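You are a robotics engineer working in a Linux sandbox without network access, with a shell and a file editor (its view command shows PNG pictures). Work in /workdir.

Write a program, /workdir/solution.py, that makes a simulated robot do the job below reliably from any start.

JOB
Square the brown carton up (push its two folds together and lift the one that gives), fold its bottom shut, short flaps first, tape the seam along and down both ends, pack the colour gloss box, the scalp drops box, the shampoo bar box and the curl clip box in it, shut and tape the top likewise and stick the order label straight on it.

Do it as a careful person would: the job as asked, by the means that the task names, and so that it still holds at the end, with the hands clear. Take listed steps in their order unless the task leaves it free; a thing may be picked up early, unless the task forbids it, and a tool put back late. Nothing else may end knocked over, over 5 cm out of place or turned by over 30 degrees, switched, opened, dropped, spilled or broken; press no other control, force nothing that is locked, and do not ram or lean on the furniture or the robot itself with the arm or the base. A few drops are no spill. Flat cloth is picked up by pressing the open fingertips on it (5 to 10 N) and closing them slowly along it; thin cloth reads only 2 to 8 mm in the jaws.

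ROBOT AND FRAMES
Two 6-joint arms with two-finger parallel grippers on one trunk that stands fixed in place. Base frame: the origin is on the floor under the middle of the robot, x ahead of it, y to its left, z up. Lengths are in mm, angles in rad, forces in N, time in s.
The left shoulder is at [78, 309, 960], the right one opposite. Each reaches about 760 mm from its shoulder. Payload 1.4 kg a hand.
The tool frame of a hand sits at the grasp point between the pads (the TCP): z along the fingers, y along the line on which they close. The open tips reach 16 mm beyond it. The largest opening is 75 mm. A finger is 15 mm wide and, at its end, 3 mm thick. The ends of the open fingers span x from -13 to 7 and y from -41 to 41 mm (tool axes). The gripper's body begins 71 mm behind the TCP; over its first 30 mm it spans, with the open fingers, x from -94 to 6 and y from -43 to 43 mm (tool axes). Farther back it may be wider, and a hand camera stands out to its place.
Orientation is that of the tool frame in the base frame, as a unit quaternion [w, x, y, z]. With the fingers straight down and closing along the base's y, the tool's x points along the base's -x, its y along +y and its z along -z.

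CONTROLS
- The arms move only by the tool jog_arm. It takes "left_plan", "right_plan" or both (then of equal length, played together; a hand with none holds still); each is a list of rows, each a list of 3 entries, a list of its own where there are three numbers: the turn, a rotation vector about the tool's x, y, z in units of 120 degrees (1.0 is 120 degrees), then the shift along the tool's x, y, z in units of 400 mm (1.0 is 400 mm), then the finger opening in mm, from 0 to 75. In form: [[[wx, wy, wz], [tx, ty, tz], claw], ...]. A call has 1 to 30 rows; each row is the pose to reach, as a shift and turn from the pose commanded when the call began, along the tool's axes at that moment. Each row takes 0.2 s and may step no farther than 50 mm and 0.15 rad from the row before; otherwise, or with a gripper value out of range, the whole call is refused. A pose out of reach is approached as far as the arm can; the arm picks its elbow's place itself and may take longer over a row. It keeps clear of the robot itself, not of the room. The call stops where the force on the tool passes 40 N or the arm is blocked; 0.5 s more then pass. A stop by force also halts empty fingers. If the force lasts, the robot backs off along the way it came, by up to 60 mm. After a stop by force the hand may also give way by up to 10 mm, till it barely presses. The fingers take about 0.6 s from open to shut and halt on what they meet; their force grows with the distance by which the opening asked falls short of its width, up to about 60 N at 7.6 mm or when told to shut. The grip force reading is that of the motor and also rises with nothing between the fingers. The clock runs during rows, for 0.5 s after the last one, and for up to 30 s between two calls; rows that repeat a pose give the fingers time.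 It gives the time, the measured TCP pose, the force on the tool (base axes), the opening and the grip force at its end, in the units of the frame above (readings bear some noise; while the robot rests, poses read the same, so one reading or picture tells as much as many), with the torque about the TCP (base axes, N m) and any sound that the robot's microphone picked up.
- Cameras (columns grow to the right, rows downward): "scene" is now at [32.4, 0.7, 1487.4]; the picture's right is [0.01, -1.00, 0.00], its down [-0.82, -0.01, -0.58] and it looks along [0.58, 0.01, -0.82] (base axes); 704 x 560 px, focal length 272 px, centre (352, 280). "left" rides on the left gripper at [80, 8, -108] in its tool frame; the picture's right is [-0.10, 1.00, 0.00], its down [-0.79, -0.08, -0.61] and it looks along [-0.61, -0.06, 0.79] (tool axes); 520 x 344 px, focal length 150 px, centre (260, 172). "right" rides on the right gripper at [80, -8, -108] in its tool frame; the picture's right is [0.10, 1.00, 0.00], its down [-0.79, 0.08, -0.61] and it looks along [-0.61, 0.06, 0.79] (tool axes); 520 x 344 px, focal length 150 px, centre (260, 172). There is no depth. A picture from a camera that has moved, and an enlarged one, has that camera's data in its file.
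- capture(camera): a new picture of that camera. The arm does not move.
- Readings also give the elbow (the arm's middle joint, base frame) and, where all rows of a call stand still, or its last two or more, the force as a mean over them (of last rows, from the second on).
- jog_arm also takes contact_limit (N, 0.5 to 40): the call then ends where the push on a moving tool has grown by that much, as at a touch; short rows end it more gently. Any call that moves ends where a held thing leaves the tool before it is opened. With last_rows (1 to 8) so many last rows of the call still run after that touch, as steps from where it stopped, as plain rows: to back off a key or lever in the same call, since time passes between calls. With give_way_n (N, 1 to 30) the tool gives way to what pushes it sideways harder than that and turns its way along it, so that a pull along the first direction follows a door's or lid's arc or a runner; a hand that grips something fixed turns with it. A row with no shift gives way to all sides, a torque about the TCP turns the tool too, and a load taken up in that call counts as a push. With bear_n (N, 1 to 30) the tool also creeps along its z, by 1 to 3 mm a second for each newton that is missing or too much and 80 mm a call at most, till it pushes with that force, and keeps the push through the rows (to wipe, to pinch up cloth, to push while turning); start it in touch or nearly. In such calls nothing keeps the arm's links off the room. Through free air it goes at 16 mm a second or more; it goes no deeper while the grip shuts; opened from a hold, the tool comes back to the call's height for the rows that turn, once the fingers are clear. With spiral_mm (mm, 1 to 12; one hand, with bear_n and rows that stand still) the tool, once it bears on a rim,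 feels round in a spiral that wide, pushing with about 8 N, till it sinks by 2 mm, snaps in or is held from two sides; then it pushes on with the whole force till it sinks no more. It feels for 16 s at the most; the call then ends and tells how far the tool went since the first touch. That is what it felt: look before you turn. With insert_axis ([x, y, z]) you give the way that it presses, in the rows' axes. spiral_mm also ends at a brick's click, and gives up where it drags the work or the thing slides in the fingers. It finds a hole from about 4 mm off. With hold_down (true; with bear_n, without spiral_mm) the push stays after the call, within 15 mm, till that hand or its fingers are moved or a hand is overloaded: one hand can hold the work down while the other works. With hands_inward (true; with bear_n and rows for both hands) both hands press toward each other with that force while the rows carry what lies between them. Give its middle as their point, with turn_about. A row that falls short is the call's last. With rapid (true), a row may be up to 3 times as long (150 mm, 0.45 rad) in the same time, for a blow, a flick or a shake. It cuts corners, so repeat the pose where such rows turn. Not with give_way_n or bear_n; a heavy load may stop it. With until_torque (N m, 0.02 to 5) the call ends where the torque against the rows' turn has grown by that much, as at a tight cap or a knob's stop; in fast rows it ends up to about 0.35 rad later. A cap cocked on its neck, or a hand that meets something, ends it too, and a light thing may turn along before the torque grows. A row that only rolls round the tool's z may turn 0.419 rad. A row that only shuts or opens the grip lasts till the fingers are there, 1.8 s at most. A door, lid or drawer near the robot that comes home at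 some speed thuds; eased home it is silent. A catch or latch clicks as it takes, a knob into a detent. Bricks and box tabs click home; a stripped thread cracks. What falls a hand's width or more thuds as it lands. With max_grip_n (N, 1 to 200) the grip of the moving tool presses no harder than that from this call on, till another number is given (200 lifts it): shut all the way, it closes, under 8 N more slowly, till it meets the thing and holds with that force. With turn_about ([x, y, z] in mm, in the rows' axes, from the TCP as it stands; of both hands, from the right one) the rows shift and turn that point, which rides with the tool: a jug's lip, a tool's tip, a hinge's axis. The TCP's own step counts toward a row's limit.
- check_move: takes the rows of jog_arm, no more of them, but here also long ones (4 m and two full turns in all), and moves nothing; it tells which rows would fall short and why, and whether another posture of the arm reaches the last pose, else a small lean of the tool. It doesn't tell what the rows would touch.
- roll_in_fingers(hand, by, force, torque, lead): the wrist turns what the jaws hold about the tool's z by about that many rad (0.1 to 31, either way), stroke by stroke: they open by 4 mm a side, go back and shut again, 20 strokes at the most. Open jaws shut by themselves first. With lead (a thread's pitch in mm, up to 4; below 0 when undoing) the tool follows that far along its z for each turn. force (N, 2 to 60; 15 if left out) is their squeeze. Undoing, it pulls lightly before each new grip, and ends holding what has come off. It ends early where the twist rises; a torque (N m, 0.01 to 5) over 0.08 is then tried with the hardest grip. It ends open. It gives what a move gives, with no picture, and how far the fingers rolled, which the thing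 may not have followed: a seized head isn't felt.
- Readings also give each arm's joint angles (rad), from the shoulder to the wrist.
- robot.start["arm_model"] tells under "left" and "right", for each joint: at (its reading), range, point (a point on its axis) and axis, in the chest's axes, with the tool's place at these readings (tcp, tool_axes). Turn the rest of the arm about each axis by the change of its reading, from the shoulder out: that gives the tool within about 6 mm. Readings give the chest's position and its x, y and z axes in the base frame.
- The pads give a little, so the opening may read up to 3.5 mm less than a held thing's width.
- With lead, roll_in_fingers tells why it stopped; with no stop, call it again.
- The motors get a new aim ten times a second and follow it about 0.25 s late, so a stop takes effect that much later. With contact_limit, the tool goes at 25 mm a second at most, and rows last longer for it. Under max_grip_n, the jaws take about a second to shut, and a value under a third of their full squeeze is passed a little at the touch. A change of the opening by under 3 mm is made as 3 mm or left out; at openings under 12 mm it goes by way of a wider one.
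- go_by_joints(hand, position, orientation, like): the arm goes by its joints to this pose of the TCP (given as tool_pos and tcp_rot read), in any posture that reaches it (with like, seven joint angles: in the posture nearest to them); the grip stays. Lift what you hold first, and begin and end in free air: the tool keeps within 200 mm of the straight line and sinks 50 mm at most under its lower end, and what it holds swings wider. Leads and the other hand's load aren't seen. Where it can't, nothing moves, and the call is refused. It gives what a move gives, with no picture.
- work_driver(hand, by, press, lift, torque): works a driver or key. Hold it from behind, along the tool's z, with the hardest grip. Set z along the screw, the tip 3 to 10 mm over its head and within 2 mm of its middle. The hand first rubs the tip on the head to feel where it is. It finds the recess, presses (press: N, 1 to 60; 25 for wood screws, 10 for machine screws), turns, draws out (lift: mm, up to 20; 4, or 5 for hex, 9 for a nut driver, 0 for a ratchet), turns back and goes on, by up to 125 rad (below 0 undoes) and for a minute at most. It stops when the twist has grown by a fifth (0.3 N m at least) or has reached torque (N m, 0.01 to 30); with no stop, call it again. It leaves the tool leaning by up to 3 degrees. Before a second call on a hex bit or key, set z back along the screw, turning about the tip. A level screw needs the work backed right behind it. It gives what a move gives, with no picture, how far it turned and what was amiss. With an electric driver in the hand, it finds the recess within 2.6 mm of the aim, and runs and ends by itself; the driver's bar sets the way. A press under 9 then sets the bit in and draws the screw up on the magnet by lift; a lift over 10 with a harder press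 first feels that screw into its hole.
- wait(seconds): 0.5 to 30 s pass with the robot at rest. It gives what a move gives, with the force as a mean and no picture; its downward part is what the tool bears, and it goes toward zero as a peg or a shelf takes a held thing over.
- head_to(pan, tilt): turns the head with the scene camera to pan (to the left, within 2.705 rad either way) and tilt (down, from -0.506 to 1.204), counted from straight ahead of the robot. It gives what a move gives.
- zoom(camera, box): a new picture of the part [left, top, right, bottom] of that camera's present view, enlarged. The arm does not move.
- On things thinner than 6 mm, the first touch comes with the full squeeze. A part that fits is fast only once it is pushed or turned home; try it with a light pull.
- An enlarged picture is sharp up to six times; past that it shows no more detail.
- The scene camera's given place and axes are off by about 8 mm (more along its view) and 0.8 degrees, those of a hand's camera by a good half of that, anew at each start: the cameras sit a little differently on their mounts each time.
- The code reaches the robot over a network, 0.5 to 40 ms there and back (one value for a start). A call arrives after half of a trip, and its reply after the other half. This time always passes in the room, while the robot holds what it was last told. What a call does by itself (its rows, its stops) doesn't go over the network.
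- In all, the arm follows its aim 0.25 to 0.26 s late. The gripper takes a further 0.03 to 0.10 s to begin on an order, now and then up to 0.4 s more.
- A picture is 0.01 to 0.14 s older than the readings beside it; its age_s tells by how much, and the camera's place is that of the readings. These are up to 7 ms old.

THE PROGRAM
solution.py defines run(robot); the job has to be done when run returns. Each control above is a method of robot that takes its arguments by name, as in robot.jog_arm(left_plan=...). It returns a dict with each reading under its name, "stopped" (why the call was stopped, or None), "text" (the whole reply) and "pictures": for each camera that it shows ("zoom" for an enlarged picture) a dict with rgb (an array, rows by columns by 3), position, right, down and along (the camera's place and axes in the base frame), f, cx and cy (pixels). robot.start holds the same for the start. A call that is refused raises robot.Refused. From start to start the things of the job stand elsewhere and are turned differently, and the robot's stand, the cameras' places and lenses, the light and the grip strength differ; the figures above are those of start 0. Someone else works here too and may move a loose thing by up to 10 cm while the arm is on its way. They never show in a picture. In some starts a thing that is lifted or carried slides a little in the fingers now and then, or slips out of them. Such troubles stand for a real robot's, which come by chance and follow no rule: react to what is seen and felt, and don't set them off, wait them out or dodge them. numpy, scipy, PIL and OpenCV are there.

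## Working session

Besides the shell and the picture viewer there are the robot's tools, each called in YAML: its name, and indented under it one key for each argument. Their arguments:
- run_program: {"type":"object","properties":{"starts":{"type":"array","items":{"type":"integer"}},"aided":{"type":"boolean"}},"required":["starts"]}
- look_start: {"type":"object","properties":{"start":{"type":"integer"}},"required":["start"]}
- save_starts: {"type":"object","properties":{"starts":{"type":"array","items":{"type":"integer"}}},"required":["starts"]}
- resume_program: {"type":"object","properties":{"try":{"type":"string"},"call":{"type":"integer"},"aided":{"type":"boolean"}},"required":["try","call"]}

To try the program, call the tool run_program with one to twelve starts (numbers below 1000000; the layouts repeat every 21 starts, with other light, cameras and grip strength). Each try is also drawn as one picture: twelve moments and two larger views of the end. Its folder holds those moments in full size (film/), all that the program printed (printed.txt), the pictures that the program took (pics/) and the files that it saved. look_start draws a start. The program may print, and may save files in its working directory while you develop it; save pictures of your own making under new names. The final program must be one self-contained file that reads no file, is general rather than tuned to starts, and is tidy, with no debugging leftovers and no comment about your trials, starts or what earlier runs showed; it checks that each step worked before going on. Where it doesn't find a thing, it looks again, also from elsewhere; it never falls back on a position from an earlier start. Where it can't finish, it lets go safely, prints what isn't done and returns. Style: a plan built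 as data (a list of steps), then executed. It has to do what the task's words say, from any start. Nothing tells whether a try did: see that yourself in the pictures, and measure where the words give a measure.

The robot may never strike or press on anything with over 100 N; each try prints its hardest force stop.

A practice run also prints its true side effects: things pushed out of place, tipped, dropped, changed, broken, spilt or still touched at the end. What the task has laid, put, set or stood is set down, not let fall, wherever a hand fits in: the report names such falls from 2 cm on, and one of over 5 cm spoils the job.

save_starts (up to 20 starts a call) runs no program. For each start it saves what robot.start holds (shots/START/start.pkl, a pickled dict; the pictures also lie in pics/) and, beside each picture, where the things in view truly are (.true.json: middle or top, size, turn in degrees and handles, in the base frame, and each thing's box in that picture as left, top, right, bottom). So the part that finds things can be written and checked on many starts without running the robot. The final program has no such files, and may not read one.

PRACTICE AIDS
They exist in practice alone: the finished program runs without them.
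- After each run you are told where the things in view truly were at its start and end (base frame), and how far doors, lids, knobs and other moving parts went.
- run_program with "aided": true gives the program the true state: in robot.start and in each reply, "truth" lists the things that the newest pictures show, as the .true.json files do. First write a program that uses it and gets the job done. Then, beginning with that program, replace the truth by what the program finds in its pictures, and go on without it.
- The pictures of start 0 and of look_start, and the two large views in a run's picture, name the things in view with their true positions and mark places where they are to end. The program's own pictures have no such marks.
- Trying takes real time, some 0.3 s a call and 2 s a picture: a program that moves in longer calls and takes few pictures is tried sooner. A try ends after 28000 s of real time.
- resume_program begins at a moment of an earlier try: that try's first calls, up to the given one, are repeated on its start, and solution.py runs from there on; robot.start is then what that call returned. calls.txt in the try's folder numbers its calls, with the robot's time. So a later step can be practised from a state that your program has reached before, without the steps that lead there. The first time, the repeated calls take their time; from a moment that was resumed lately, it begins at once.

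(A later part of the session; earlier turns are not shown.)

```bash
cd /workdir; cat src/20_arms.py
```

```text
# ---------------------------------------------------------------- the arms

SIDE = {"left": 1, "right": -1}
OTHER = {"left": "right", "right": "left"}
DOWN = np.diag([-1.0, 1.0, -1.0])
LOW = vec(-2.583, -1.536, 0.30, -1.536, 0.035, -2.059)
HIGH = vec(3.019, 2.059, 3.054, 1.536, 3.107, 2.059)
STIFFNESS = vec(80, 80, 80, 10, 10, 10)
FRICTION = np.radians([0.42, 1.3, 1.3, 1.4, 1.0, 0.7])
SAG = np.radians([0.04, 0.06, 0.06, 0.5, 0.9, 0.9])
UPPER_ARM, FOREARM, FOREARM_RISE = 264.0, np.hypot(245, 60), np.arctan2(60, 245)
STRETCH = 515.0
TIP = 16.0
OPEN = 75.0


def shoulder_of(hand):
    return vec(60, 300 * SIDE[hand], 960)


def inverse(hand, p, R):
    """Joint angles for a tool pose, or for the nearest one to which the arm stretches."""
    s = SIDE[hand]
    z = R[:, 2]
    w = p - 166.3 * z - 44 * R[:, 0] - shoulder_of(hand)
    yaw = np.arctan2(w[1], w[0])
    out, across = vec(np.cos(yaw), np.sin(yaw), 0), vec(-np.sin(yaw), np.cos(yaw), 0)
    pitch = np.arctan2(-z[2], z @ out)
    r, h = np.hypot(w[0], w[1]) - 20 - 74 * np.cos(pitch), w[2] + 74 * np.sin(pitch)
    r, h = vec(r, h) * min(1, STRETCH / np.hypot(r, h))
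    span = np.hypot(r, h)
    shoulder = np.arctan2(r, h) - np.arccos(np.clip((UPPER_ARM**2 + span**2 - FOREARM**2) / (2 * UPPER_ARM * span), -1, 1))
    fore = FOREARM_RISE - np.arctan2(h - UPPER_ARM * np.cos(shoulder), r - UPPER_ARM * np.sin(shoulder))
    elbow = fore - shoulder + np.pi / 2
    x0 = -np.sin(pitch) * out - np.cos(pitch) * EZ
    roll = np.arctan2(-R[:, 1] @ x0, R[:, 0] @ x0)
    return vec(-s * yaw, shoulder, elbow, pitch - fore, np.pi / 2 + s * np.arcsin(np.clip(z @ across, -1, 1)), -s * roll)


def turn_about(axis, angle):
    R, i, j = np.eye(3), (axis + 1) % 3, (axis + 2) % 3
    R[i, i] = R[j, j] = np.cos(angle)
    R[j, i] = np.sin(angle)
    R[i, j] = -R[j, i]
    return R


def chain(hand, q):
    """Tool position and axes, and a point on and the direction of each joint's axis."""
    s = SIDE[hand]
    R0 = turn_about(2, -s * q[0])
    R1 = R0 @ turn_about(1, q[1])
    R2 = R1 @ turn_about(1, q[2] - np.pi / 2)
    R3 = R2 @ turn_about(1, q[3])
    R4 = R3 @ turn_about(2, s * (q[4] - np.pi / 2))
    R5 = R4 @ turn_about(0, -s * q[5])
    base = shoulder_of(hand)
    shoulder = base + 20 * R0[:, 0]
    elbow = shoulder + UPPER_ARM * R1[:, 2]
    wrist = elbow + R2 @ vec(245, 0, 60)
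    hub = wrist + 74 * R3[:, 0]
    tcp = hub + R5 @ vec(166.3, 0, -44)
    axes = np.array([-s * EZ, R0[:, 1], R0[:, 1], R0[:, 1], s * R3[:, 2], -s * R4[:, 0]])
    return tcp, np.column_stack([-R5[:, 2], R5[:, 1], R5[:, 0]]), np.array([base, shoulder, elbow, wrist, hub, hub]), axes


def jacobian(hand, q):
    tcp, _, points, axes = chain(hand, q)
    return np.vstack([np.cross(axes, tcp - points).T / 1000, axes.T])


def droop(hand, q):
    """How far the gears, behind the readings, give way to the arm's own weight."""
    tcp, R, points, axes = chain(hand, q)
    centres = [*(points[1:4] + points[2:5]) / 2, tcp + R @ vec(-40, 0, -110)]
    torque = np.zeros(6)
    for centre, weight, joints in zip(centres, (12.8, 9.8, 4.4, 7.4), (2, 3, 4, 6)):
        torque[:joints] += (axes * np.cross((centre - points) / 1000, -weight * EZ)).sum(1)[:joints]
    return SAG * torque


@dataclass
class Way:
    """A waypoint: TCP position, tool axes, opening, and the force and torque to exert there. None keeps the last."""
    p: np.ndarray = None
    R: np.ndarray = None
    grip: float = None
    force: np.ndarray = None
    torque: np.ndarray = None

    def after(self, last):
        return replace(last, **{k: v for k, v in vars(self).items() if v is not None})

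    def toward(self, other, f):
        R = self.R @ Rotation.from_rotvec(rotvec(self.R.T @ other.R) * f).as_matrix()
        return Way(self.p + f * (other.p - self.p), R, other.grip,
                   self.force + f * (other.force - self.force), self.torque + f * (other.torque - self.torque))

    def moved(self, shift, force=None):
        return replace(self, p=self.p + shift, force=self.force if force is None else force)

    @property
    def tip(self):
        return self.p + TIP * self.R[:, 2]


def tip_at(point, R, grip=0.0, force=ZERO):
    return Way(point - TIP * R[:, 2], R, grip, force, np.cross(TIP * R[:, 2], force) / 1000)


def touching(point, way, R, push=0.0):
    """The shut fingertips' foremost corner on a face, pushing this way into it; a push under 0 is a gap of so many mm."""
    corner = vec(-2.5, 0, 0) + vec(6.5, 3, 0) * np.clip(5 * way @ R, -1, 1)
    return tip_at(point - R @ corner - max(-push, 0) * way, R, force=max(push, 0) * way)


@dataclass
class Load:
    """What a hand holds, in tool axes: its weight, its centre of mass and spheres that wrap it."""
    weight: float = 0.0
    centre: np.ndarray = field(default_factory=lambda: ZERO)
    spheres: np.ndarray = field(default_factory=lambda: np.empty((0, 4)))


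@lru_cache(maxsize=None)
def hand_spheres(hand, grip):
    """Spheres that wrap the fingers (from the tips on), the gripper and its camera, in tool axes."""
    finger = [(-3, 2, 11, 6), (-3, 3, 0, 8), (-5, 5, -15, 10), (-6, 7, -34, 12), (-24, 7, -38, 11), (-8, 11, -56, 15), (-34, 11, -58, 15), (-60, 9, -63, 12)]
    fingers = [(x, s * (grip / 2 + y), z, r) for x, y, z, r in finger for s in (1, -1)]
    body = [(x, y, -88, 22) for x in (-76, -44, -12) for y in (-26, 0, 26)]
    camera = [(80, 8 * SIDE[hand], -108, 20), (52, 4 * SIDE[hand], -112, 14), (22, 0, -112, 16)]
    return np.array(fingers + body + camera, float)


class Arm:
    """One arm's true state, and what its soft joints must be told to get where they should be.

    Apart from what they sag, its true joint angles lie by zero off their readings, and the whole arm by shift off its drawing.
    """

    def __init__(self, hand, reading):
        self.hand, self.zero, self.shift = hand, np.zeros(6), ZERO
        self.sense = np.zeros(6, int)
        self.load = Load()
        self.goal = Way(None, DOWN, OPEN, ZERO, ZERO)
        self.read(reading)
        self.command = self.reading.copy()
        self.relax()

    def relax(self):
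        """Aim at where the tool is, with no push, and forget what was learnt about friction."""
        self.goal = Way(self.p, self.R, self.goal.grip, ZERO, ZERO)
        self.band = np.array([-FRICTION, FRICTION])

    def read(self, reading):
        self.reading = np.delete(reading[self.hand + "_joint angles"], 2)
        self.width = reading[self.hand + "_width"]
        q = self.reading + self.zero
        self.q = q + droop(self.hand, q) - SAG * self.effort(self.goal, q)
        self.p, self.R = self.pose(self.q)

    def pose(self, q):
        p, R = chain(self.hand, q)[:2]
        return p + self.shift, R

    def solve(self, way):
        return inverse(self.hand, way.p - self.shift, way.R)

    def margin(self, way):
        """How far the joint nearest to a limit is from it at this waypoint; 50 mm short of full stretch count as a radian."""
        q = self.solve(way)
        span = (UPPER_ARM + FOREARM) * np.cos((q[2] - FOREARM_RISE) / 2)
        return float(min((q - self.zero - LOW).min(), (HIGH + self.zero - q).min(), (STRETCH - 0.5 - span) / 50))

    @property
    def tip(self):
        return self.p + TIP * self.R[:, 2]

    @property
    def tool(self):
        return Solid(self.p, self.R, ZERO)

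    def spheres(self, q, grip, loaded=True):
        tcp, R, (_, shoulder, elbow, wrist, hub, _), axes = chain(self.hand, q)
        local = np.vstack([hand_spheres(self.hand, round(grip)), (self.load if loaded else Load()).spheres])
        motors = [(*(hub + 41 * R[:, 2]), 36), (*hub, 40)] + [(*(wrist + f * (hub - wrist) + 65 * SIDE[self.hand] * axes[4]), 45) for f in (1.15, 0.55)]
        forearm = [(*(wrist + f * (elbow - wrist)), r) for f, r in ((0, 54), (0.25, 46), (0.5, 48), (0.75, 58), (1, 58))]
        upper_arm = [(*(elbow + f * (shoulder - elbow)), 55) for f in (0.25, 0.5)]
        return np.vstack([np.column_stack([tcp + local[:, :3] @ R.T, local[:, 3]]), motors, forearm, upper_arm]) + np.r_[self.shift, 0]

    def spheres_at(self, way):
        return self.spheres(self.solve(way), way.grip)

    def claims(self, way):
        """Its spheres at this waypoint as it truly stands, but for the fingertips, and as it is told to stand."""
        q = self.solve(way)
        return self.spheres(q, way.grip)[6:], self.spheres(q + self.lead(way, q), way.grip, loaded=False) - np.r_[self.shift, 0]

    def effort(self, way, q):
        """The joints' torques that bear the load and exert the force wanted."""
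        up = self.load.weight * EZ
        return jacobian(self.hand, q).T @ np.r_[way.force + up, way.torque + np.cross(way.R @ self.load.centre / 1000, up)]

    def lead(self, way, q):
        """By how much a command must differ from the true joint angles, were there no friction."""
        return self.effort(way, q) * (1 / STIFFNESS + SAG) - droop(self.hand, q) - self.zero

    def commands(self, ways):
        """Joint commands that lead the waypoints by what friction and force take."""
        at, out = self.q.copy(), []
        for way in ways:
            q = self.solve(way)
            moves = np.abs(q - at) > 0.0015
            self.sense = np.where(moves, np.sign(q - at), self.sense).astype(int)
            at = np.where(moves, q, at)
            friction = np.where(self.sense > 0, self.band[1], np.where(self.sense < 0, self.band[0], 0))
            out.append(np.clip(at + friction + self.lead(way, q), LOW + 0.015, HIGH - 0.015))
        return out

    def learn(self, before):
        """After a move through free air: take the lag of each joint that slid as its friction."""
        lag = self.command - self.q - self.lead(self.goal, self.q)
        short = (self.solve(self.goal) - self.q) * self.sense > 0
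        for j, sense in enumerate(self.sense):
            if sense and (short[j] or abs(self.q[j] - before[j]) > 0.003):
                self.band[int(sense > 0), j] = sense * np.clip(sense * lag[j], 0, 2.2 * FRICTION[j])

    def miss(self):
        return norm(self.p - self.goal.p), np.degrees(norm(rotvec(self.R.T @ self.goal.R)))


def apart(a, b):
    """The gap between two sets of spheres."""
    return float((np.linalg.norm(a[:, None, :3] - b[None, :, :3], axis=2) - a[:, None, 3] - b[None, :, 3]).min())


def leeway(one, other):
    """The gap between two arms' claims. The robot refuses commands that would bring the links of one, its last spheres, near the other."""
    return min(apart(one[0], other[0]), apart(one[1][-11:], other[1]), apart(one[1], other[1][-11:]))


class Router:
    """Finds a way through free air for one arm, in joint space."""
    STRIDE = 0.06
    ROOM = vec(0.15, 0.15, 0.45, 0.12, 0.25, 0.12)

    def __init__(self, arm, goal, solids, other=None):
        self.arm, self.solids, self.other = arm, solids, other
        self.clear = 28.0
        self.grips = {arm.goal.grip, goal.grip}
        self.start, self.end = arm.solve(arm.goal), arm.solve(goal)
        self.ends = [(s[:, :3], self.gaps(s)) for s in map(self.spheres, (self.start, self.end))]

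    def spheres(self, q):
        return np.vstack([self.arm.spheres(q, grip) for grip in self.grips])

    def gaps(self, spheres):
        gap = gaps(spheres, self.solids)
        if self.other is not None:
            between = np.linalg.norm(spheres[:, None, :3] - self.other[None, :, :3], axis=2) - self.other[None, :, 3]
            gap = np.minimum(gap, between.min(1) - spheres[:, 3] - 15)
        return gap

    def free(self, q):
        """Clear of everything; near either end of the way, by as little as the end itself is."""
        spheres = self.spheres(q)
        need = np.min([gap - 4 + 0.15 * np.linalg.norm(spheres[:, :3] - at, axis=1) for at, gap in self.ends], 0)
        return bool((self.gaps(spheres) >= np.minimum(need, self.clear)).all())

    def within(self, q):
        """Well off the joints' limits and off full stretch."""
        return np.clip(q, LOW + self.arm.zero + self.ROOM, HIGH + self.arm.zero - self.ROOM * vec(1, 1, 0.3, 1, 1, 1))

    def line(self, a, b):
        n = int(np.abs(b - a).max() / self.STRIDE) + 1
        return [a + (b - a) * k / n for k in range(1, n + 1)]

    def open(self, *nodes):
        return all(self.free(q) for a, b in zip(nodes, nodes[1:]) for q in self.line(a, b))

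    def retreats(self, q):
        """Postures that lie a clear stretch up or back from this one."""
        p, R = self.arm.pose(q)
        shifts = [d * r for r in (50, 110, 180) for d in (EZ, -R[:, 2], unit(EZ - R[:, 2]))]
        postures = (self.within(self.arm.solve(Way(p + shift, R))) for shift in shifts)
        return [q] + [r for r in postures if self.open(q, r)]

    def nodes(self):
        if self.open(self.start, self.end):
            return [self.start, self.end]
        firsts, lasts = self.retreats(self.start), self.retreats(self.end)

        def length(vias):
            return np.abs(np.diff([self.start, *vias, self.end], axis=0)).max(1).sum()

        for vias in sorted(product(firsts, lasts), key=length)[:40]:
            if self.open(*vias):
                return [self.start, *vias, self.end]
        rng = np.random.default_rng(0)
        for spread in np.linspace(0.2, 1.0, 250):
            a, b = firsts[rng.integers(len(firsts))], lasts[rng.integers(len(lasts))]
            via = self.within(a + rng.random() * (b - a) + spread * rng.normal(size=6) * vec(0.7, 0.6, 0.6, 0.8, 0.6, 0.4))
            if self.free(via) and self.open(a, via, b):
                return [self.start, a, via, b, self.end]
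        return None

    def path(self):
        nodes = self.nodes()
        if nodes is None:
            self.clear = 10.0
            nodes = self.nodes()
        return nodes and [q for a, b in zip(nodes, nodes[1:]) if norm(b - a) > 1e-6 for q in self.line(a, b)] + [self.end]


class Body:
    """Moves the two arms."""

    def __init__(self, robot):
        self.robot = robot
        self.last = robot.start
        self.arms = {hand: Arm(hand, self.last) for hand in SIDE}
        self.left, self.right = self.arms["left"], self.arms["right"]

    def take(self, reply):
        self.last = reply
        for arm in self.arms.values():
            arm.read(reply)
        return reply

    def spheres(self):
        return np.vstack([arm.spheres(arm.q, arm.width, loaded=False) for arm in self.arms.values()])

    def wait(self, seconds):
        self.take(self.robot.wait(seconds=seconds))

    def play(self, rows, **options):
        """Send joint commands with openings, cut up to suit the limits of a row and of a call."""
        def told(h, q):
            return chain(h, q)[:2]

        poses = {h: [told(h, self.arms[h].command) + (None, self.arms[h].command)] for h in rows}
        for row in zip(*rows.values()):
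            parts = 1
            for h, (q, _) in zip(rows, row):
                (p, R), (p0, R0) = told(h, q), poses[h][-1][:2]
                parts = max(parts, int(norm(p - p0) / 46) + 1, int(norm(rotvec(R0.T @ R)) / 0.14) + 1)
            for h, (q, grip) in zip(rows, row):
                poses[h] += [told(h, part) + (grip, part) for part in np.linspace(poses[h][-1][3], q, parts + 1)[1:]]
        done, total = 0, len(poses[next(iter(rows))]) - 1
        while done < total:
            end = done + 1
            while end < min(done + 30, total) and all(np.trace(ps[done][1].T @ ps[end + 1][1]) > -0.5 for ps in poses.values()):
                end += 1
            plans = {}
            for h, ps in poses.items():
                p0, R0 = ps[done][:2]
                plans[h + "_plan"] = [[(rotvec(R0.T @ R) / np.radians(120)).tolist(), (R0.T @ (p - p0) / 400).tolist(), float(grip)]
                                      for p, R, grip, _ in ps[done + 1:end + 1]]
            reply = self.take(self.robot.jog_arm(**plans, **options))
            cut_short = reply["stopped"] or "out of reach" in reply["text"]
            for h, ps in poses.items():
                self.arms[h].command = self.arms[h].reading.copy() if cut_short else ps[end][3]
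            if cut_short:
                raise Failed("a hand has run into something or lost its hold") if reply["stopped"] else Crowded("the arms are in each other's way")
            done = end

    def move(self, left=None, right=None, step=35, turn=7, hold=0, exact=0, **options):
        """Straight from waypoint to waypoint, by at most step and turn a row; with exact, set right at the end so many times."""
        paths = {}
        for h, ways in (("left", left), ("right", right)):
            if ways is not None:
                paths[h] = [self.arms[h].goal]
                for way in ways if isinstance(ways, list) else [ways]:
                    paths[h].append(way.after(paths[h][-1]))
        fine = {h: [] for h in paths}
        for i in range(1, max(map(len, paths.values()))):
            legs = {h: (path[min(i - 1, len(path) - 1)], path[min(i, len(path) - 1)]) for h, path in paths.items()}
            n = max(int(max(norm(b.p - a.p) / step, np.degrees(norm(rotvec(a.R.T @ b.R))) / turn, norm(b.force - a.force) / 3) - 1e-6) + 1
                    for a, b in legs.values())
            for h, (a, b) in legs.items():
                fine[h] += [a.toward(b, k / n) for k in range(1, n + 1)]
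        for _ in range(exact + 1):
            before, rows = {h: self.arms[h].q.copy() for h in fine}, {}
            for h, ways in fine.items():
                ways = ways + ways[-1:] * max(hold, 2 if exact else 0)
                rows[h] = list(zip(self.arms[h].commands(ways), (way.grip for way in ways)))
                self.arms[h].goal = ways[-1]
            self.play(rows, **options)
            for h in fine:
                if exact and self.arms[h].miss()[0] < 20 and self.arms[h].margin(self.arms[h].goal) > 0.02:
                    self.arms[h].learn(before[h])
            if all(off < 1.5 and turned < 0.7 for off, turned in (self.arms[h].miss() for h in fine)):
                break
            fine = {h: ways[-1:] for h, ways in fine.items()}

    def back_off(self, hand, solids):
        """Up and away from the work, whichever way that the robot allows keeps the hand clearest of it and of the other arm."""
        arm, other = self.arms[hand], self.arms[OTHER[hand]]
        beside, told = other.claims(other.goal), chain(hand, arm.command)[1]

        def room(shift):
            ways = [arm.goal.moved(f * shift) for f in (0.15, 0.3, 0.5, 0.75, 1)]
            return sum(np.minimum(gaps(arm.spheres_at(way), solids), 10).sum() + min(leeway(arm.claims(way), beside), 45)
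                       + 200 * min(arm.margin(way) - 0.05, 0) for way in ways) + shift[2] / 10

        if gaps(arm.spheres_at(arm.goal), solids).min() < 20 or leeway(arm.claims(arm.goal), beside) < 40:
            shifts = [70 * way for way in map(unit, grid((-2, 3, 1), (-2, 3, 1), (1, 4, 2))) if way @ arm.R[:, 2] < 0.25]
            for shift in sorted(shifts, key=room, reverse=True):
                if "would meet" not in self.robot.check_move(**{hand + "_plan": [[[0, 0, 0], (shift @ told / 400).tolist(), arm.goal.grip]]})["text"]:
                    return self.move(**{hand: arm.goal.moved(shift)}, step=12)

    def follow(self, paths, goals, exact):
        """Along paths in joint space, all ending together."""
        n = max(len(path) for path in paths.values()) * 2 // 3 + 1
        ways = {}
        for h, path in paths.items():
            ways[h] = [Way(*self.arms[h].pose(path[int(np.ceil(len(path) * k / n)) - 1]), goals[h].grip if 3 * k > n else None, ZERO, ZERO)
                       for k in range(1, n)] + [goals[h]]
        self.move(**ways, step=46, turn=8)
        for h in paths:
            self.remind(h)
        if any(self.arms[h].miss()[0] > 45 for h in paths):
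            raise Failed("an arm was held up on its way")
        if exact:
            self.move(**{h: Way() for h in paths}, exact=exact)

    def remind(self, hand):
        """Give the arm its command as a whole, since rows only tell it how far to go on."""
        q = self.arms[hand].command
        p, R = chain(hand, q)[:2]
        with suppress(self.robot.Refused):
            self.take(self.robot.go_by_joints(hand=hand, position=p.tolist(), like=np.insert(q, 2, 0).tolist(),
                                              orientation=np.roll(Rotation.from_matrix(R).as_quat(), 1).tolist()))

    def halt(self, hand):
        """Stay where the hand is, and stop pushing."""
        arm = self.arms[hand]
        arm.command = arm.reading.copy()
        self.remind(hand)
        arm.relax()

    def routes(self, solids, goals):
        """The legs that take the hands to their goals, each a path for one hand or, where they stay well apart, for both."""
        if len(goals) == 2:
            paths = {h: Router(self.arms[h], goals[h], solids).path() for h in goals}
            if all(paths.values()) and all(apart(*(self.arms[h].spheres(path[int(f * (len(path) - 1))], goals[h].grip) for h, path in paths.items())) > 70
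                                           for f in np.linspace(0, 1, 25)):
                return [paths]
        for order in (list(goals), list(goals)[::-1])[:len(goals)]:
            there, legs = {h: arm.spheres_at(arm.goal) for h, arm in self.arms.items()}, []
            for h in order:
                legs.append({h: Router(self.arms[h], goals[h], solids, there[OTHER[h]]).path()})
                there[h] = self.arms[h].spheres_at(goals[h])
            if all(path for leg in legs for path in leg.values()):
                return legs
        raise Crowded("no free way for the arm")

    def travel(self, solids, exact=0, **goals):
        """Through free air, round the solids and round each other; hands that are hemmed in back off first."""
        goals = {h: way.after(replace(self.arms[h].goal, force=ZERO, torque=ZERO)) for h, way in goals.items()}
        for last_try in (False, False, True):
            try:
                for paths in self.routes(solids, goals):
                    self.follow(paths, goals, exact)
                return
            except Crowded:
                if last_try:
                    raise
            for hand in goals:
                self.halt(hand)
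            for hand in goals:
                with suppress(Crowded):
                    self.back_off(hand, solids)

    def eases(self, hand, stations, snug=False):
        """How comfortably the arm takes these waypoints, each among its solids: 1 with room to spare, 0 at a limit or in touch.

        The fingertips may touch, and the rest of the fingers needs less room than the hand; in a snug place, hardly any.
        """
        arm = self.arms[hand]
        for way, _ in stations:
            yield arm.margin(way) / 0.3
        for way, solids in stations:
            gap = gaps(arm.spheres(arm.solve(way), way.grip, loaded=False), solids)
            yield min(gap[6:16].min() / 12 + 0.8 * snug, gap[16:].min() / 25)
```

```bash
cd /workdir; grep -H "STOP" runs/09[5-9]_start*/out.txt runs/10[0-3]_start*/out.txt | cut -c1-200 | tail -40; grep -n "def downward" -A12 src/*.py; grep -n "DRAGS\|plan_drag\|drag(" src/*.py
```

```text
runs/096_start47/out.txt:  STOP 949 stopped in row 5 (right hand): the force on the tool passed its limit at 40 N (the readings are from after the stop); the commanded pose is now the measured one
runs/096_start48/out.txt:  STOP 476 stopped in row 2 (right hand): the force on the tool passed its limit at 40 N (the readings are from after the stop); the commanded pose is now the measured one
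runs/096_start51/out.txt:  STOP 1077 stopped in row 2 (right hand): the force on the tool passed its limit at 40 N (the readings are from after the stop); the commanded pose is now the measured one
runs/100_start57/out.txt:  STOP 531 stopped in row 2 (right hand): the force on the tool passed its limit at 40 N (the readings are from after the stop); the commanded pose is now the measured one
runs/100_start61/out.txt:  STOP 1022 stopped in row 7 (right hand): the held thing left the tool; the commanded pose is now the measured one
runs/100_start64/out.txt:  STOP 390 stopped in row 2 (right hand): the force on the tool passed its limit at 40 N (the readings are from after the stop); the commanded pose is now the measured one
runs/100_start64/out.txt:  STOP 1197 stopped in row 2 (left hand): the force on the tool passed its limit at 69 N (the readings are from after the stop); the commanded pose is now the measured one
runs/100_start66/out.txt:  STOP 1549 stopped in row 24 (right hand): the force on the tool passed its limit at 40 N (the readings are from after the stop); the commanded pose is now the measured one
runs/100_start66/out.txt:  STOP 1638 stopped in row 2 (right hand): the force on the tool passed its limit at 40 N (the readings are from after the stop); the commanded pose is now the measured one
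runs/100_start67/out.txt:  STOP 618 stopped in row 2 (right hand): the force on the tool passed its limit at 40 N (the readings are from after the stop); the commanded pose is now the measured one
runs/100_start67/out.txt:  STOP 749 stopped in row 6 (left hand): the held thing left the tool; the commanded pose is now the measured one
runs/100_start67/out.txt:  STOP 848 stopped in row 7 (left hand): the held thing left the tool; the commanded pose is now the measured one
runs/100_start68/out.txt:  STOP 172 stopped in row 6 (left hand): the held thing left the tool; the commanded pose is now the measured one
runs/100_start68/out.txt:  STOP 1202 stopped in row 7 (right hand): the held thing left the tool; the commanded pose is now the measured one
runs/103_start70/out.txt:  STOP 461 stopped in row 6 (right hand): the held thing left the tool; the commanded pose is now the measured one
runs/103_start73/out.txt:  STOP 643 stopped in row 2 (right hand): the force on the tool passed its limit at 40 N (the readings are from after the stop); the commanded pose is now the measured one
runs/103_start73/out.txt:  STOP 1550 stopped in row 7 (right hand): the held thing left the tool; the commanded pose is now the measured one
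runs/103_start74/out.txt:  STOP 261 stopped in row 1 (left hand): the force on the tool passed its limit at 42 N (the readings are from after the stop); the commanded pose is now the measured one
runs/103_start75/out.txt:  STOP 550 stopped in row 5 (right hand): the held thing left the tool; the commanded pose is now the measured one
runs/103_start76/out.txt:  STOP 682 stopped in row 2 (right hand): the force on the tool passed its limit at 40 N (the readings are from after the stop); the commanded pose is now the measured one
runs/103_start76/out.txt:  STOP 851 stopped in row 6 (left hand): the held thing left the tool; the commanded pose is now the measured one
runs/103_start76/out.txt:  STOP 1291 stopped in row 13 (right hand): the held thing left the tool; the commanded pose is now the measured one
runs/103_start78/out.txt:  STOP 712 stopped in row 6 (left hand): the held thing left the tool; the commanded pose is now the measured one
runs/103_start84/out.txt:  STOP 1518 stopped in row 2 (right hand): the force on the tool passed its limit at 40 N (the readings are from after the stop); the commanded pose is now the measured one
src/60_job.py:109:def downward(most):
src/60_job.py-110-    """Tool axes that lean by up to so much from straight down, to all sides and at every roll."""
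src/60_job.py-111-    leans = [(0, 0)] + [(lean, side) for lean in range(12, most + 1, 12) for side in np.linspace(0, 360, 6 + lean // 4, endpoint=False)]
src/60_job.py-112-    return [rot(heading(side + 90), -lean) @ rot(EZ, roll) @ DOWN for lean, side in leans for roll in range(0, 360, 30)]
src/60_job.py-113-
src/60_job.py-114-
src/60_job.py-115-def astride(across, leans=range(-60, 61, 5)):
src/60_job.py-116-    """Tool axes that close along this level line, at any lean."""
src/60_job.py-117-    return [frame(rot(across, lean) @ -EZ, y=side * across) for lean in leans for side in (1, -1)]
src/60_job.py-118-
src/60_job.py-119-
src/60_job.py-120-def view(job, hand, target, toward, distance, span, shun=()):
src/60_job.py-121-    """A picture of the target from a hand's camera, looking past its fingers and what they hold in about this direction."""
src/64_carry.py:180:DRAGS = downward(48)
src/64_carry.py:183:def plan_drag(job, name, courses):
src/64_carry.py:185:    return job.aim(lambda h, R: [(touching(courses[h][k], -EZ, R), among[k]) for k in (0, -1)], dict.fromkeys(courses, DRAGS))
src/64_carry.py:188:def drag(job, name, courses, force):
src/64_carry.py:191:    body, R = job.body, feasible(plan_drag(job, name, courses), f"drag the {name}")
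src/64_carry.py:210:    hand = max(SIDE, key=lambda h: plan_drag(job, name, {h: points})[1] - max(norm(p - shoulder_of(h)) for p in points) / 300)
src/64_carry.py:211:    drag(job, name, {hand: points}, force)
src/70_carton.py:51:        drag(job, "carton", {hand: [there.shell.at(115 * side, 3, -25) for there in course] for hand, side in SIDE.items()}, 6)
```

```bash
cd /workdir; cat src/60_job.py; cat src/74_tape.py
```

```text
# ---------------------------------------------------------------- the job

PARKED = {hand: Way(vec(170, 560 * side, 1000), rot(EZ, 60 * side) @ DOWN) for hand, side in SIDE.items()}
ABOVE_THE_TABLE = standing(620, -100, TABLE, 0, (700, 760, HEIGHT + 2 * FLAP))


@dataclass
class Held:
    """A thing in a hand: how and from where it was taken, and how it sits in the tool's axes."""
    name: str
    hand: str
    hold: "Hold"
    origin: Solid
    seat: Solid

    def at(self, thing, force=ZERO):
        """The waypoint that brings it to this place."""
        R = thing.axes @ self.seat.axes.T
        return Way(thing.centre - R @ self.seat.centre, R, 0.0, force, ZERO)

    def slid(self):
        return norm(self.seat.centre @ self.seat.axes + self.hold.p)


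class Job:
    """What is known of the table, and the means to look and to move."""

    def __init__(self, robot):
        self.body = Body(robot)
        self.eyes = Eyes(self.body)
        self.things = {}
        self.carton = FLAT
        self.held = self.work_spot = self.packing_spot = self.lane = self.gun_home = self.stroked = None
        self.taped = set()

    def solids(self, *without):
        solids = TRUNK + [part for name, thing in self.things.items() if name not in without for part in bulk_of(name, thing)]
        return solids + ([] if "carton" in without else self.carton.solids())

    def screens(self, name):
        """What may stand between a camera and this thing."""
        goods = [self.carton.shell.bears(box) for box in self.carton.goods.values()]
        return self.solids(name, "table", *((GUN, "label feeder") if name == LABEL else ()))[len(TRUNK):] + goods

    def top(self, margin=0):
        """The table's top: from where to where it reaches in x and in y."""
        corners = self.things["table"].corners()[:, :2]
        return np.column_stack([np.sort(corners, 0)[3] + margin, np.sort(corners, 0)[4] - margin])

    def on_table(self, solids):
        """How far within the table's rim these solids lie."""
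        points, (low, high) = np.vstack([solid.corners()[:, :2] for solid in solids]), self.top().T
        return min((points - low).min(), (high - points).min())

    def slipped(self):
        return self.held is not None and self.body.arms[self.held.hand].width < min(self.held.hold.width - 1, 3)

    def idle(self, hand):
        return not self.body.arms[hand].goal.force.any() and not (self.held and self.held.hand == hand)

    def travel(self, exact=0, shun=(), **goals):
        """Through free air; a hand that has nothing to do gets out of the way."""
        away = {h: PARKED[h] for h, arm in self.body.arms.items() if self.idle(h) and norm(arm.goal.p - PARKED[h].p) > 1}
        self.body.travel([*self.solids(), *shun], exact, **{**away, **goals})

    def park(self, *hands):
        self.body.travel(self.solids(), **{hand: PARKED[hand] for hand in hands or SIDE})

    def aim(self, stations, options):
        """For each hand, those of its optional tool axes with which it takes its stations most easily, apart from the other hand; and the ease.

        stations(hand, axes) gives the waypoints, each among its solids.
        """
        ranked = {}
        for hand, choices in options.items():
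            eases = [(least(self.body.eases(hand, stations(hand, R))), R) for R in choices]
            ranked[hand] = [(ease, R, [self.body.arms[hand].claims(way) for way, _ in stations(hand, R)])
                            for ease, R in sorted(eases, key=lambda pair: pair[1][2, 2] / 20 - pair[0])[:60]]

        def checks(choice):
            yield from (ease for ease, _, _ in choice)
            for one, other in combinations(choice, 2):
                yield from (np.interp(leeway(a, b), (-25, 12, 50), (-1, 0.5, 1)) for a, b in zip(one[2], other[2]))

        choice, ease = best_of([(sum(1 + R[2, 2] for _, R, _ in choice) / 40, choice) for choice in product(*ranked.values())], checks)
        log("aim", round(ease, 2), [(h[0], round(e, 2), R[:, 2].round(2).tolist(), R[:, 0].round(2).tolist()) for h, (e, R, _) in zip(ranked, choice or ())])
        return {hand: R for hand, (_, R, _) in zip(ranked, choice or ())}, ease


def least(eases):
    """The least of some eases, 1 at most; one under 0 is bad enough."""
    low = 1.0
    for ease in eases:
        low = min(low, ease)
        if low < 0:
            break
    return low


def feasible(found, what):
    """What a search found, if it can be done at all."""
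    option, ease = found
    if ease < BARELY:
        raise Failed(f"no way to {what}")
    return option


@lru_cache(maxsize=None)
def downward(most):
    """Tool axes that lean by up to so much from straight down, to all sides and at every roll."""
    leans = [(0, 0)] + [(lean, side) for lean in range(12, most + 1, 12) for side in np.linspace(0, 360, 6 + lean // 4, endpoint=False)]
    return [rot(heading(side + 90), -lean) @ rot(EZ, roll) @ DOWN for lean, side in leans for roll in range(0, 360, 30)]


def astride(across, leans=range(-60, 61, 5)):
    """Tool axes that close along this level line, at any lean."""
    return [frame(rot(across, lean) @ -EZ, y=side * across) for lean in leans for side in (1, -1)]


def view(job, hand, target, toward, distance, span, shun=()):
    """A picture of the target from a hand's camera, looking past its fingers and what they hold in about this direction."""
    arm, other, solids = job.body.arms[hand], job.body.arms[OTHER[hand]], [*job.solids(), *shun]
    (eye, axes), other = job.eyes.mounts[hand], other.spheres_at(other.goal)
    own = np.vstack([hand_spheres(hand, round(arm.goal.grip))[:-3], arm.load.spheres])
    ranges = np.linalg.norm(own[:, :3] - eye, axis=1)
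    rays = [rot(EY, up) @ rot(axes[:, 1], aside) @ axes[:, 2] for up, aside in product((0, 15, 30), (-45, -30, 0, 30, 45))]
    rays = [ray for ray in rays if (np.arccos((own[:, :3] - eye) @ ray / ranges) - np.arcsin(np.minimum(own[:, 3] / ranges, 1))).min() > 0.12]
    straight = frame(toward, x=vec(0.3, 0.2, 0.9))
    options = []
    for lean, ray, roll in product((0, 20, 40), rays, range(0, 360, 30)):
        for side in range(0, 360, 45 if lean else 360):
            R = straight @ rot(heading(side), lean) @ rot(EZ, roll) @ frame(ray, y=EY).T
            way = Way(target - R @ (eye + distance * ray), R, arm.goal.grip)
            options.append((lean / 100 + norm(arm.solve(way) - arm.q) / 8, way))

    def checks(way):
        yield from job.body.eases(hand, [(way, solids)])
        yield min(gaps(arm.spheres_at(way), solids).min() / 25, apart(arm.spheres_at(way), other) / 60)

    job.travel(shun=shun, **{hand: feasible(best_of(options, checks), "get a good view")})
    return job.eyes.look(hand, target, span)


def clear_picture(job, solids, span, movable=tuple(SIDE)):
    """A picture of these solids from the head, with an arm parked first if it hides much of them and is free to go."""
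    points = np.vstack([solid.outline()[:, :3] for solid in solids])
    whole, arms = job.eyes.placed(job.eyes.whole["scene"]), job.body.arms
    column, row = np.clip(whole.pixels(points), 0, whole.size - 1).astype(int).T
    hiding = [hand for hand in movable if whole.covered(arms[hand].spheres(arms[hand].q, arms[hand].width))[row, column].mean() > 0.12]
    if hiding:
        job.park(*hiding)
    return job.eyes.look("scene", points.mean(0), span)


def glances(job, solids, span, movable=tuple(SIDE)):
    """Pictures in which a thing should show, each with how far from its last place to seek it there:
    one close up from the head, and if the arms are free a wide one and one from each hand, high over all that may stand on the table."""
    yield clear_picture(job, solids, span, movable), 120
    if len(movable) == 2:
        middle = np.mean([solid.centre for solid in solids], 0)
        job.park()
        yield job.eyes.look("scene", middle, span + 500), 330
        for hand in SIDE:
            with suppress(Failed):
                yield view(job, hand, middle, unit(level(middle - shoulder_of(hand))) - 1.2 * EZ, 450, 1000, [ABOVE_THE_TABLE]), 330


def find(job, name):
    thing = job.things[name]
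    kind, place, others = kind_for(name, thing), place_of(thing), job.screens(name)
    for picture, reach in glances(job, kind.parts(place), 320 + max(kind.size)):
        found = kind.confirm(place, [picture], others)
        if found is None:
            found = kind.seek(round_about(place, reach), [picture], others)
        if found is not None:
            job.things[name] = kind.at(*found)
            return job.things[name]
    raise Failed(f"the {name} is not to be seen")


def seen_from(job, hand, name, thing):
    """The exact place of a thing that should lie here, as the hand over it sees it; None if it is not there."""
    kind = replace(kind_for(name, thing), foot=thing.centre[2] - thing.size[2] / 2)
    found = kind.confirm(np.r_[place_of(thing), 0], [job.eyes.look(hand, thing.centre, 2.2 * max(thing.size))], job.screens(name))
    return None if found is None else kind.at(*found)


def scan_flap(job, carton, picture, key):
    """The carton with this flap at the angle at which its free edges lie best on the picture's; those that show on its crease tell nothing."""
    others = [solid for solid in carton.solids() if norm(solid.centre - carton.flap(*key).centre) > 1] + job.screens("carton")
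    across = unit(np.cross(carton.wall(key[0]).axes[:, 0], carton.hinge(*key)[0] - picture.p))

    def support(angle):
        flaps = [carton.folded(key[:1], key[1], angle).flap(*key)]
        tracing = Tracing(picture, flaps, others, None, 12)
        free = ramp(np.abs((tracing.points(flaps) - picture.p) @ across), 5, 10)
        return free @ (tracing.scores(np.zeros(len(free))) - 0.4) - abs(angle - carton.flaps[key]) / 12

    return carton.folded(key[:1], key[1], max(range(-20, 93 + 26 * (key[0] in SHORT), 2), key=support))


def fit_carton(job, known, picture, flaps, shear):
    """The carton as the picture shows it near this guess, and how well it fits."""
    def fitted(guess, doubt):
        def carton(v):
            return guess.placed(*v[:3], angle=v[3], flaps={**guess.flaps, **dict(zip(flaps, v[4:]))})

        values = np.r_[place_of(guess), guess.angle, [guess.flaps[key] for key in flaps]]
        found, score = fit(lambda v: carton(v).solids(), values, (5, 5, 3, shear, *[doubt] * len(flaps)), [picture], job.screens("carton"), reaches=(14, 6, 3))
        return carton(found), score

    carton, score = fitted(known, 0)
    for key in 2 * list(flaps):
        carton = scan_flap(job, carton, picture, key)
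    return fitted(carton, 3) if flaps else (carton, score)


def measure(job, *guesses, flaps=(), shear=0.0, movable=tuple(SIDE)):
    """Look at the carton and note how it stands: as known, or as one of these guesses. These flaps may have moved, and its squareness by about shear.

    The farther a fit is from what is known, the better it has to be; one that reaches into the leaflet is none.
    """
    for picture, reach in glances(job, job.carton.solids(), 600, movable):
        maps, twists = edge_maps(picture), range(-reach // 4, reach // 4 + 1, 4)
        fits = [fit_carton(job, job.carton, picture, flaps, shear)]
        for guess in (job.carton, *guesses):
            shift = sweep(picture, maps, guess.solids(), job.screens("carton"), guess.centre, reach, twists)
            carton, score = fit_carton(job, guess.placed(*place_of(guess) + shift), picture, flaps, shear)
            fits.append((carton, score - norm(shift[:2]) / 4000 - 0.02 * (guess is not job.carton)))
        fits = [(carton, score) for carton, score in fits if score > 0.39 and clearance(carton.solids(), [job.things["leaflet"]]) > -25]
        if fits:
            job.carton = max(fits, key=lambda pair: pair[1])[0]
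            return job.carton
    raise Failed("the carton is not as it should be")


def glimpse(job, *guesses, shear):
    """Measure the carton if enough of it shows between the hands at work."""
    with suppress(Failed):
        measure(job, *guesses, shear=shear, movable=())
    return job.carton


# ---------------------------------------------------------------- taping

HALF = LENGTH / 2 + BOARD
WORKING_HOLD = on_handle(20, -1)


def gun_eases(job, gun):
    yield from hold_eases(job, GUN, gun, "right", WORKING_HOLD, 1)


def move_gun(job, goals):
    """Carry the gun to one of these goals, or drag it nearer first."""
    how, ease = best_carry(job, GUN, job.things[GUN], goals)
    if ease < BARELY:
        draw_near(job, GUN, goals)
    else:
        carry(job, GUN, *how)


def handy_gun_places(job):
    """Free places from which the right hand can take the gun the way that it works with it, each with its cost."""
    home, others = job.things[GUN], job.solids(GUN, "table", "carton")
    work = np.array([(*job.work_spot, TABLE + 30, 0)])
    goals = []
    for dx, dy, yaw in grid((-210, 31, 30), (-120, 91, 30), (20, 71, 10)):
        gun = KINDS[GUN].at(home.centre[0] + dx, home.centre[1] + dy, yaw)
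        parts = bulk_of(GUN, gun)
        if job.on_table(parts) > 0 and gaps(work, parts).min() > 215 and clearance(parts, others) > 25 and (ease := least(gun_eases(job, gun))) > 0.3:
            goals.append((norm((dx, dy)) / 600 + abs(yaw - home.yaw) / 300 + 1 - ease, gun))
    return goals


def take_gun(job):
    for enough in (0.3, 0.2, 0.1, BARELY):
        gun = find(job, GUN)
        job.gun_home = job.gun_home or gun
        if least(gun_eases(job, gun)) > enough:
            return take(job, GUN, "right", WORKING_HOLD)
        move_gun(job, handy_gun_places(job))
    raise Failed("the tape gun does not get within reach")


def return_gun(job):
    for _ in range(4):
        gun = find(job, GUN)
        if norm(gun.centre - job.gun_home.centre) < 15 and abs(wrap(gun.yaw - job.gun_home.yaw)) < 8:
            return
        move_gun(job, [(0, job.gun_home)])
    raise Failed("the tape gun does not get back to its place")


def rolling(job, along, above, pitch, ahead=0.0, down=0.0):
    """The gun with its roller so far along the seam and above it, its handle so steeply ahead, and pushing so hard ahead and down."""
    d = seam_way(job.carton)
    u, w = -cos(pitch) * d - sin(pitch) * EZ, cos(pitch) * EZ - sin(pitch) * d
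    axes, roller, force = np.column_stack([u, w, np.cross(u, w)]), on_seam(job.carton, along, above), ahead * d - down * EZ
    way = job.held.at(Solid(roller - axes @ ROLLER, axes, ZERO), force)
    return replace(way, torque=np.cross(roller - way.p, force) / 1000)


def roll_on(job, points, **pace):
    job.body.move(right=[rolling(job, *point) for point in points], hold=1, **pace, tag='roll')
    check_held(job)
    if (job.body.right.goal.p - job.body.right.p) @ seam_way(job.carton) > 24:
        raise Failed("the tape gun is caught")


def roll_up(job):
    """Up the right end, and lightly over its edge, where the roller would else catch on the flaps' ends or leap ahead."""
    roll_on(job, [(-HALF - 12, -58, 125, 6)] * 2, step=4)
    roll_on(job, [(-HALF - 12, -13, 125, 6, -1)], step=3)
    roll_on(job, [(-HALF - 12, 24, 115), (-HALF + 19, 22, 100)], step=5, turn=4, exact=2)
    roll_on(job, [(-HALF + 19, 12, 100, 1, 6)] * 2, step=3)


def shows_tape(picture, points, across):
    """Whether at each of these points the picture is much less blue than the bare board to the sides of it."""
    def blueness(*offsets):
        patches = [np.array(points) + offset * across for offset in offsets]
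        return np.median(sample(picture.tones, picture.pixels(np.array(patches))) @ vec(0, 0, -1), axis=0)

    log('   tape', (blueness(-60, -50, 50, 60) - blueness(-12, -8, 8, 12)).round(2).tolist())
    return (blueness(-60, -50, 50, 60) - blueness(-12, -8, 8, 12) > 0.15).all()


def check_tape(job, end):
    """See that tape lies on the right half of the seam, and well down the right end."""
    job.carton = job.carton.folded(WALLS, end, 90)
    job.park()
    carton = measure(job, job.carton.folded(LONG, end, 52), shear=1)
    d = seam_way(carton)
    across = np.cross(d, EZ)
    if not shows_tape(job.eyes.look("scene", carton.centre, 400), [on_seam(carton, along) for along in range(-105, 16, 10)], across):
        raise Failed("the tape does not lie along the seam")
    picture = view(job, "right", on_seam(carton, -HALF, -30), d - 0.4 * EZ, 230, 220)
    if not shows_tape(picture, [on_seam(carton, -HALF, -below) for below in (14, 22, 30, 38, 46)], across):
        raise Failed("the tape does not reach down the end")


def stroke(job, end):
    """Tape one end wall from below, over its edge and on along the seam, while the left hand holds the carton and its flaps."""
    body, carton = job.body, measure(job, *(job.carton.folded(LONG, end, angle) for angle in (52, 90)), shear=1)
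    if min(carton.flaps[name, end] for name in LONG) < 90:
        fold_long(job, end)
    wall = max((name for name in SHORT if (name, end) not in job.taped), key=lambda name: carton.wall(name).axes[:, 1] @ heading(WORK_YAW))
    bring(job, job.work_spot, WORK_YAW + 180 * (wall == "left"), 30)
    take_gun(job)
    hold_shut(job, end, rolling(job, -32, 12, 80))
    job.travel(right=rolling(job, -HALF - 45, -58, 125))
    reseat(job)
    if job.held.slid() > 30:
        raise Failed("the tape gun has slid in the fingers")
    body.move(right=rolling(job, -HALF - 22, -58, 125), step=10, exact=2, tag='near')
    roll_up(job)
    roll_on(job, [(-74, 12, 100, 1.5, 6), (-32, 12, 80, 1.5, 6)], step=6, turn=3)
    body.move(left=[body.left.goal.moved(ZERO, ZERO), body.left.goal.moved(45 * unit(EZ - body.left.goal.R[:, 2]), ZERO)], step=15)
    job.park("left")
    roll_on(job, [(40, 12, 70, 1.5, 6)], step=8)
    body.move(right=[rolling(job, 40, 12, 70), rolling(job, 40, 55, 70)], step=8)
    job.stroked = wall
    put_back(job)


def tape(job, end):
    if not job.stroked:
        stroke(job, end)
    wall, job.stroked = job.stroked, None
    check_tape(job, end)
    job.taped.add((wall, end))
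```

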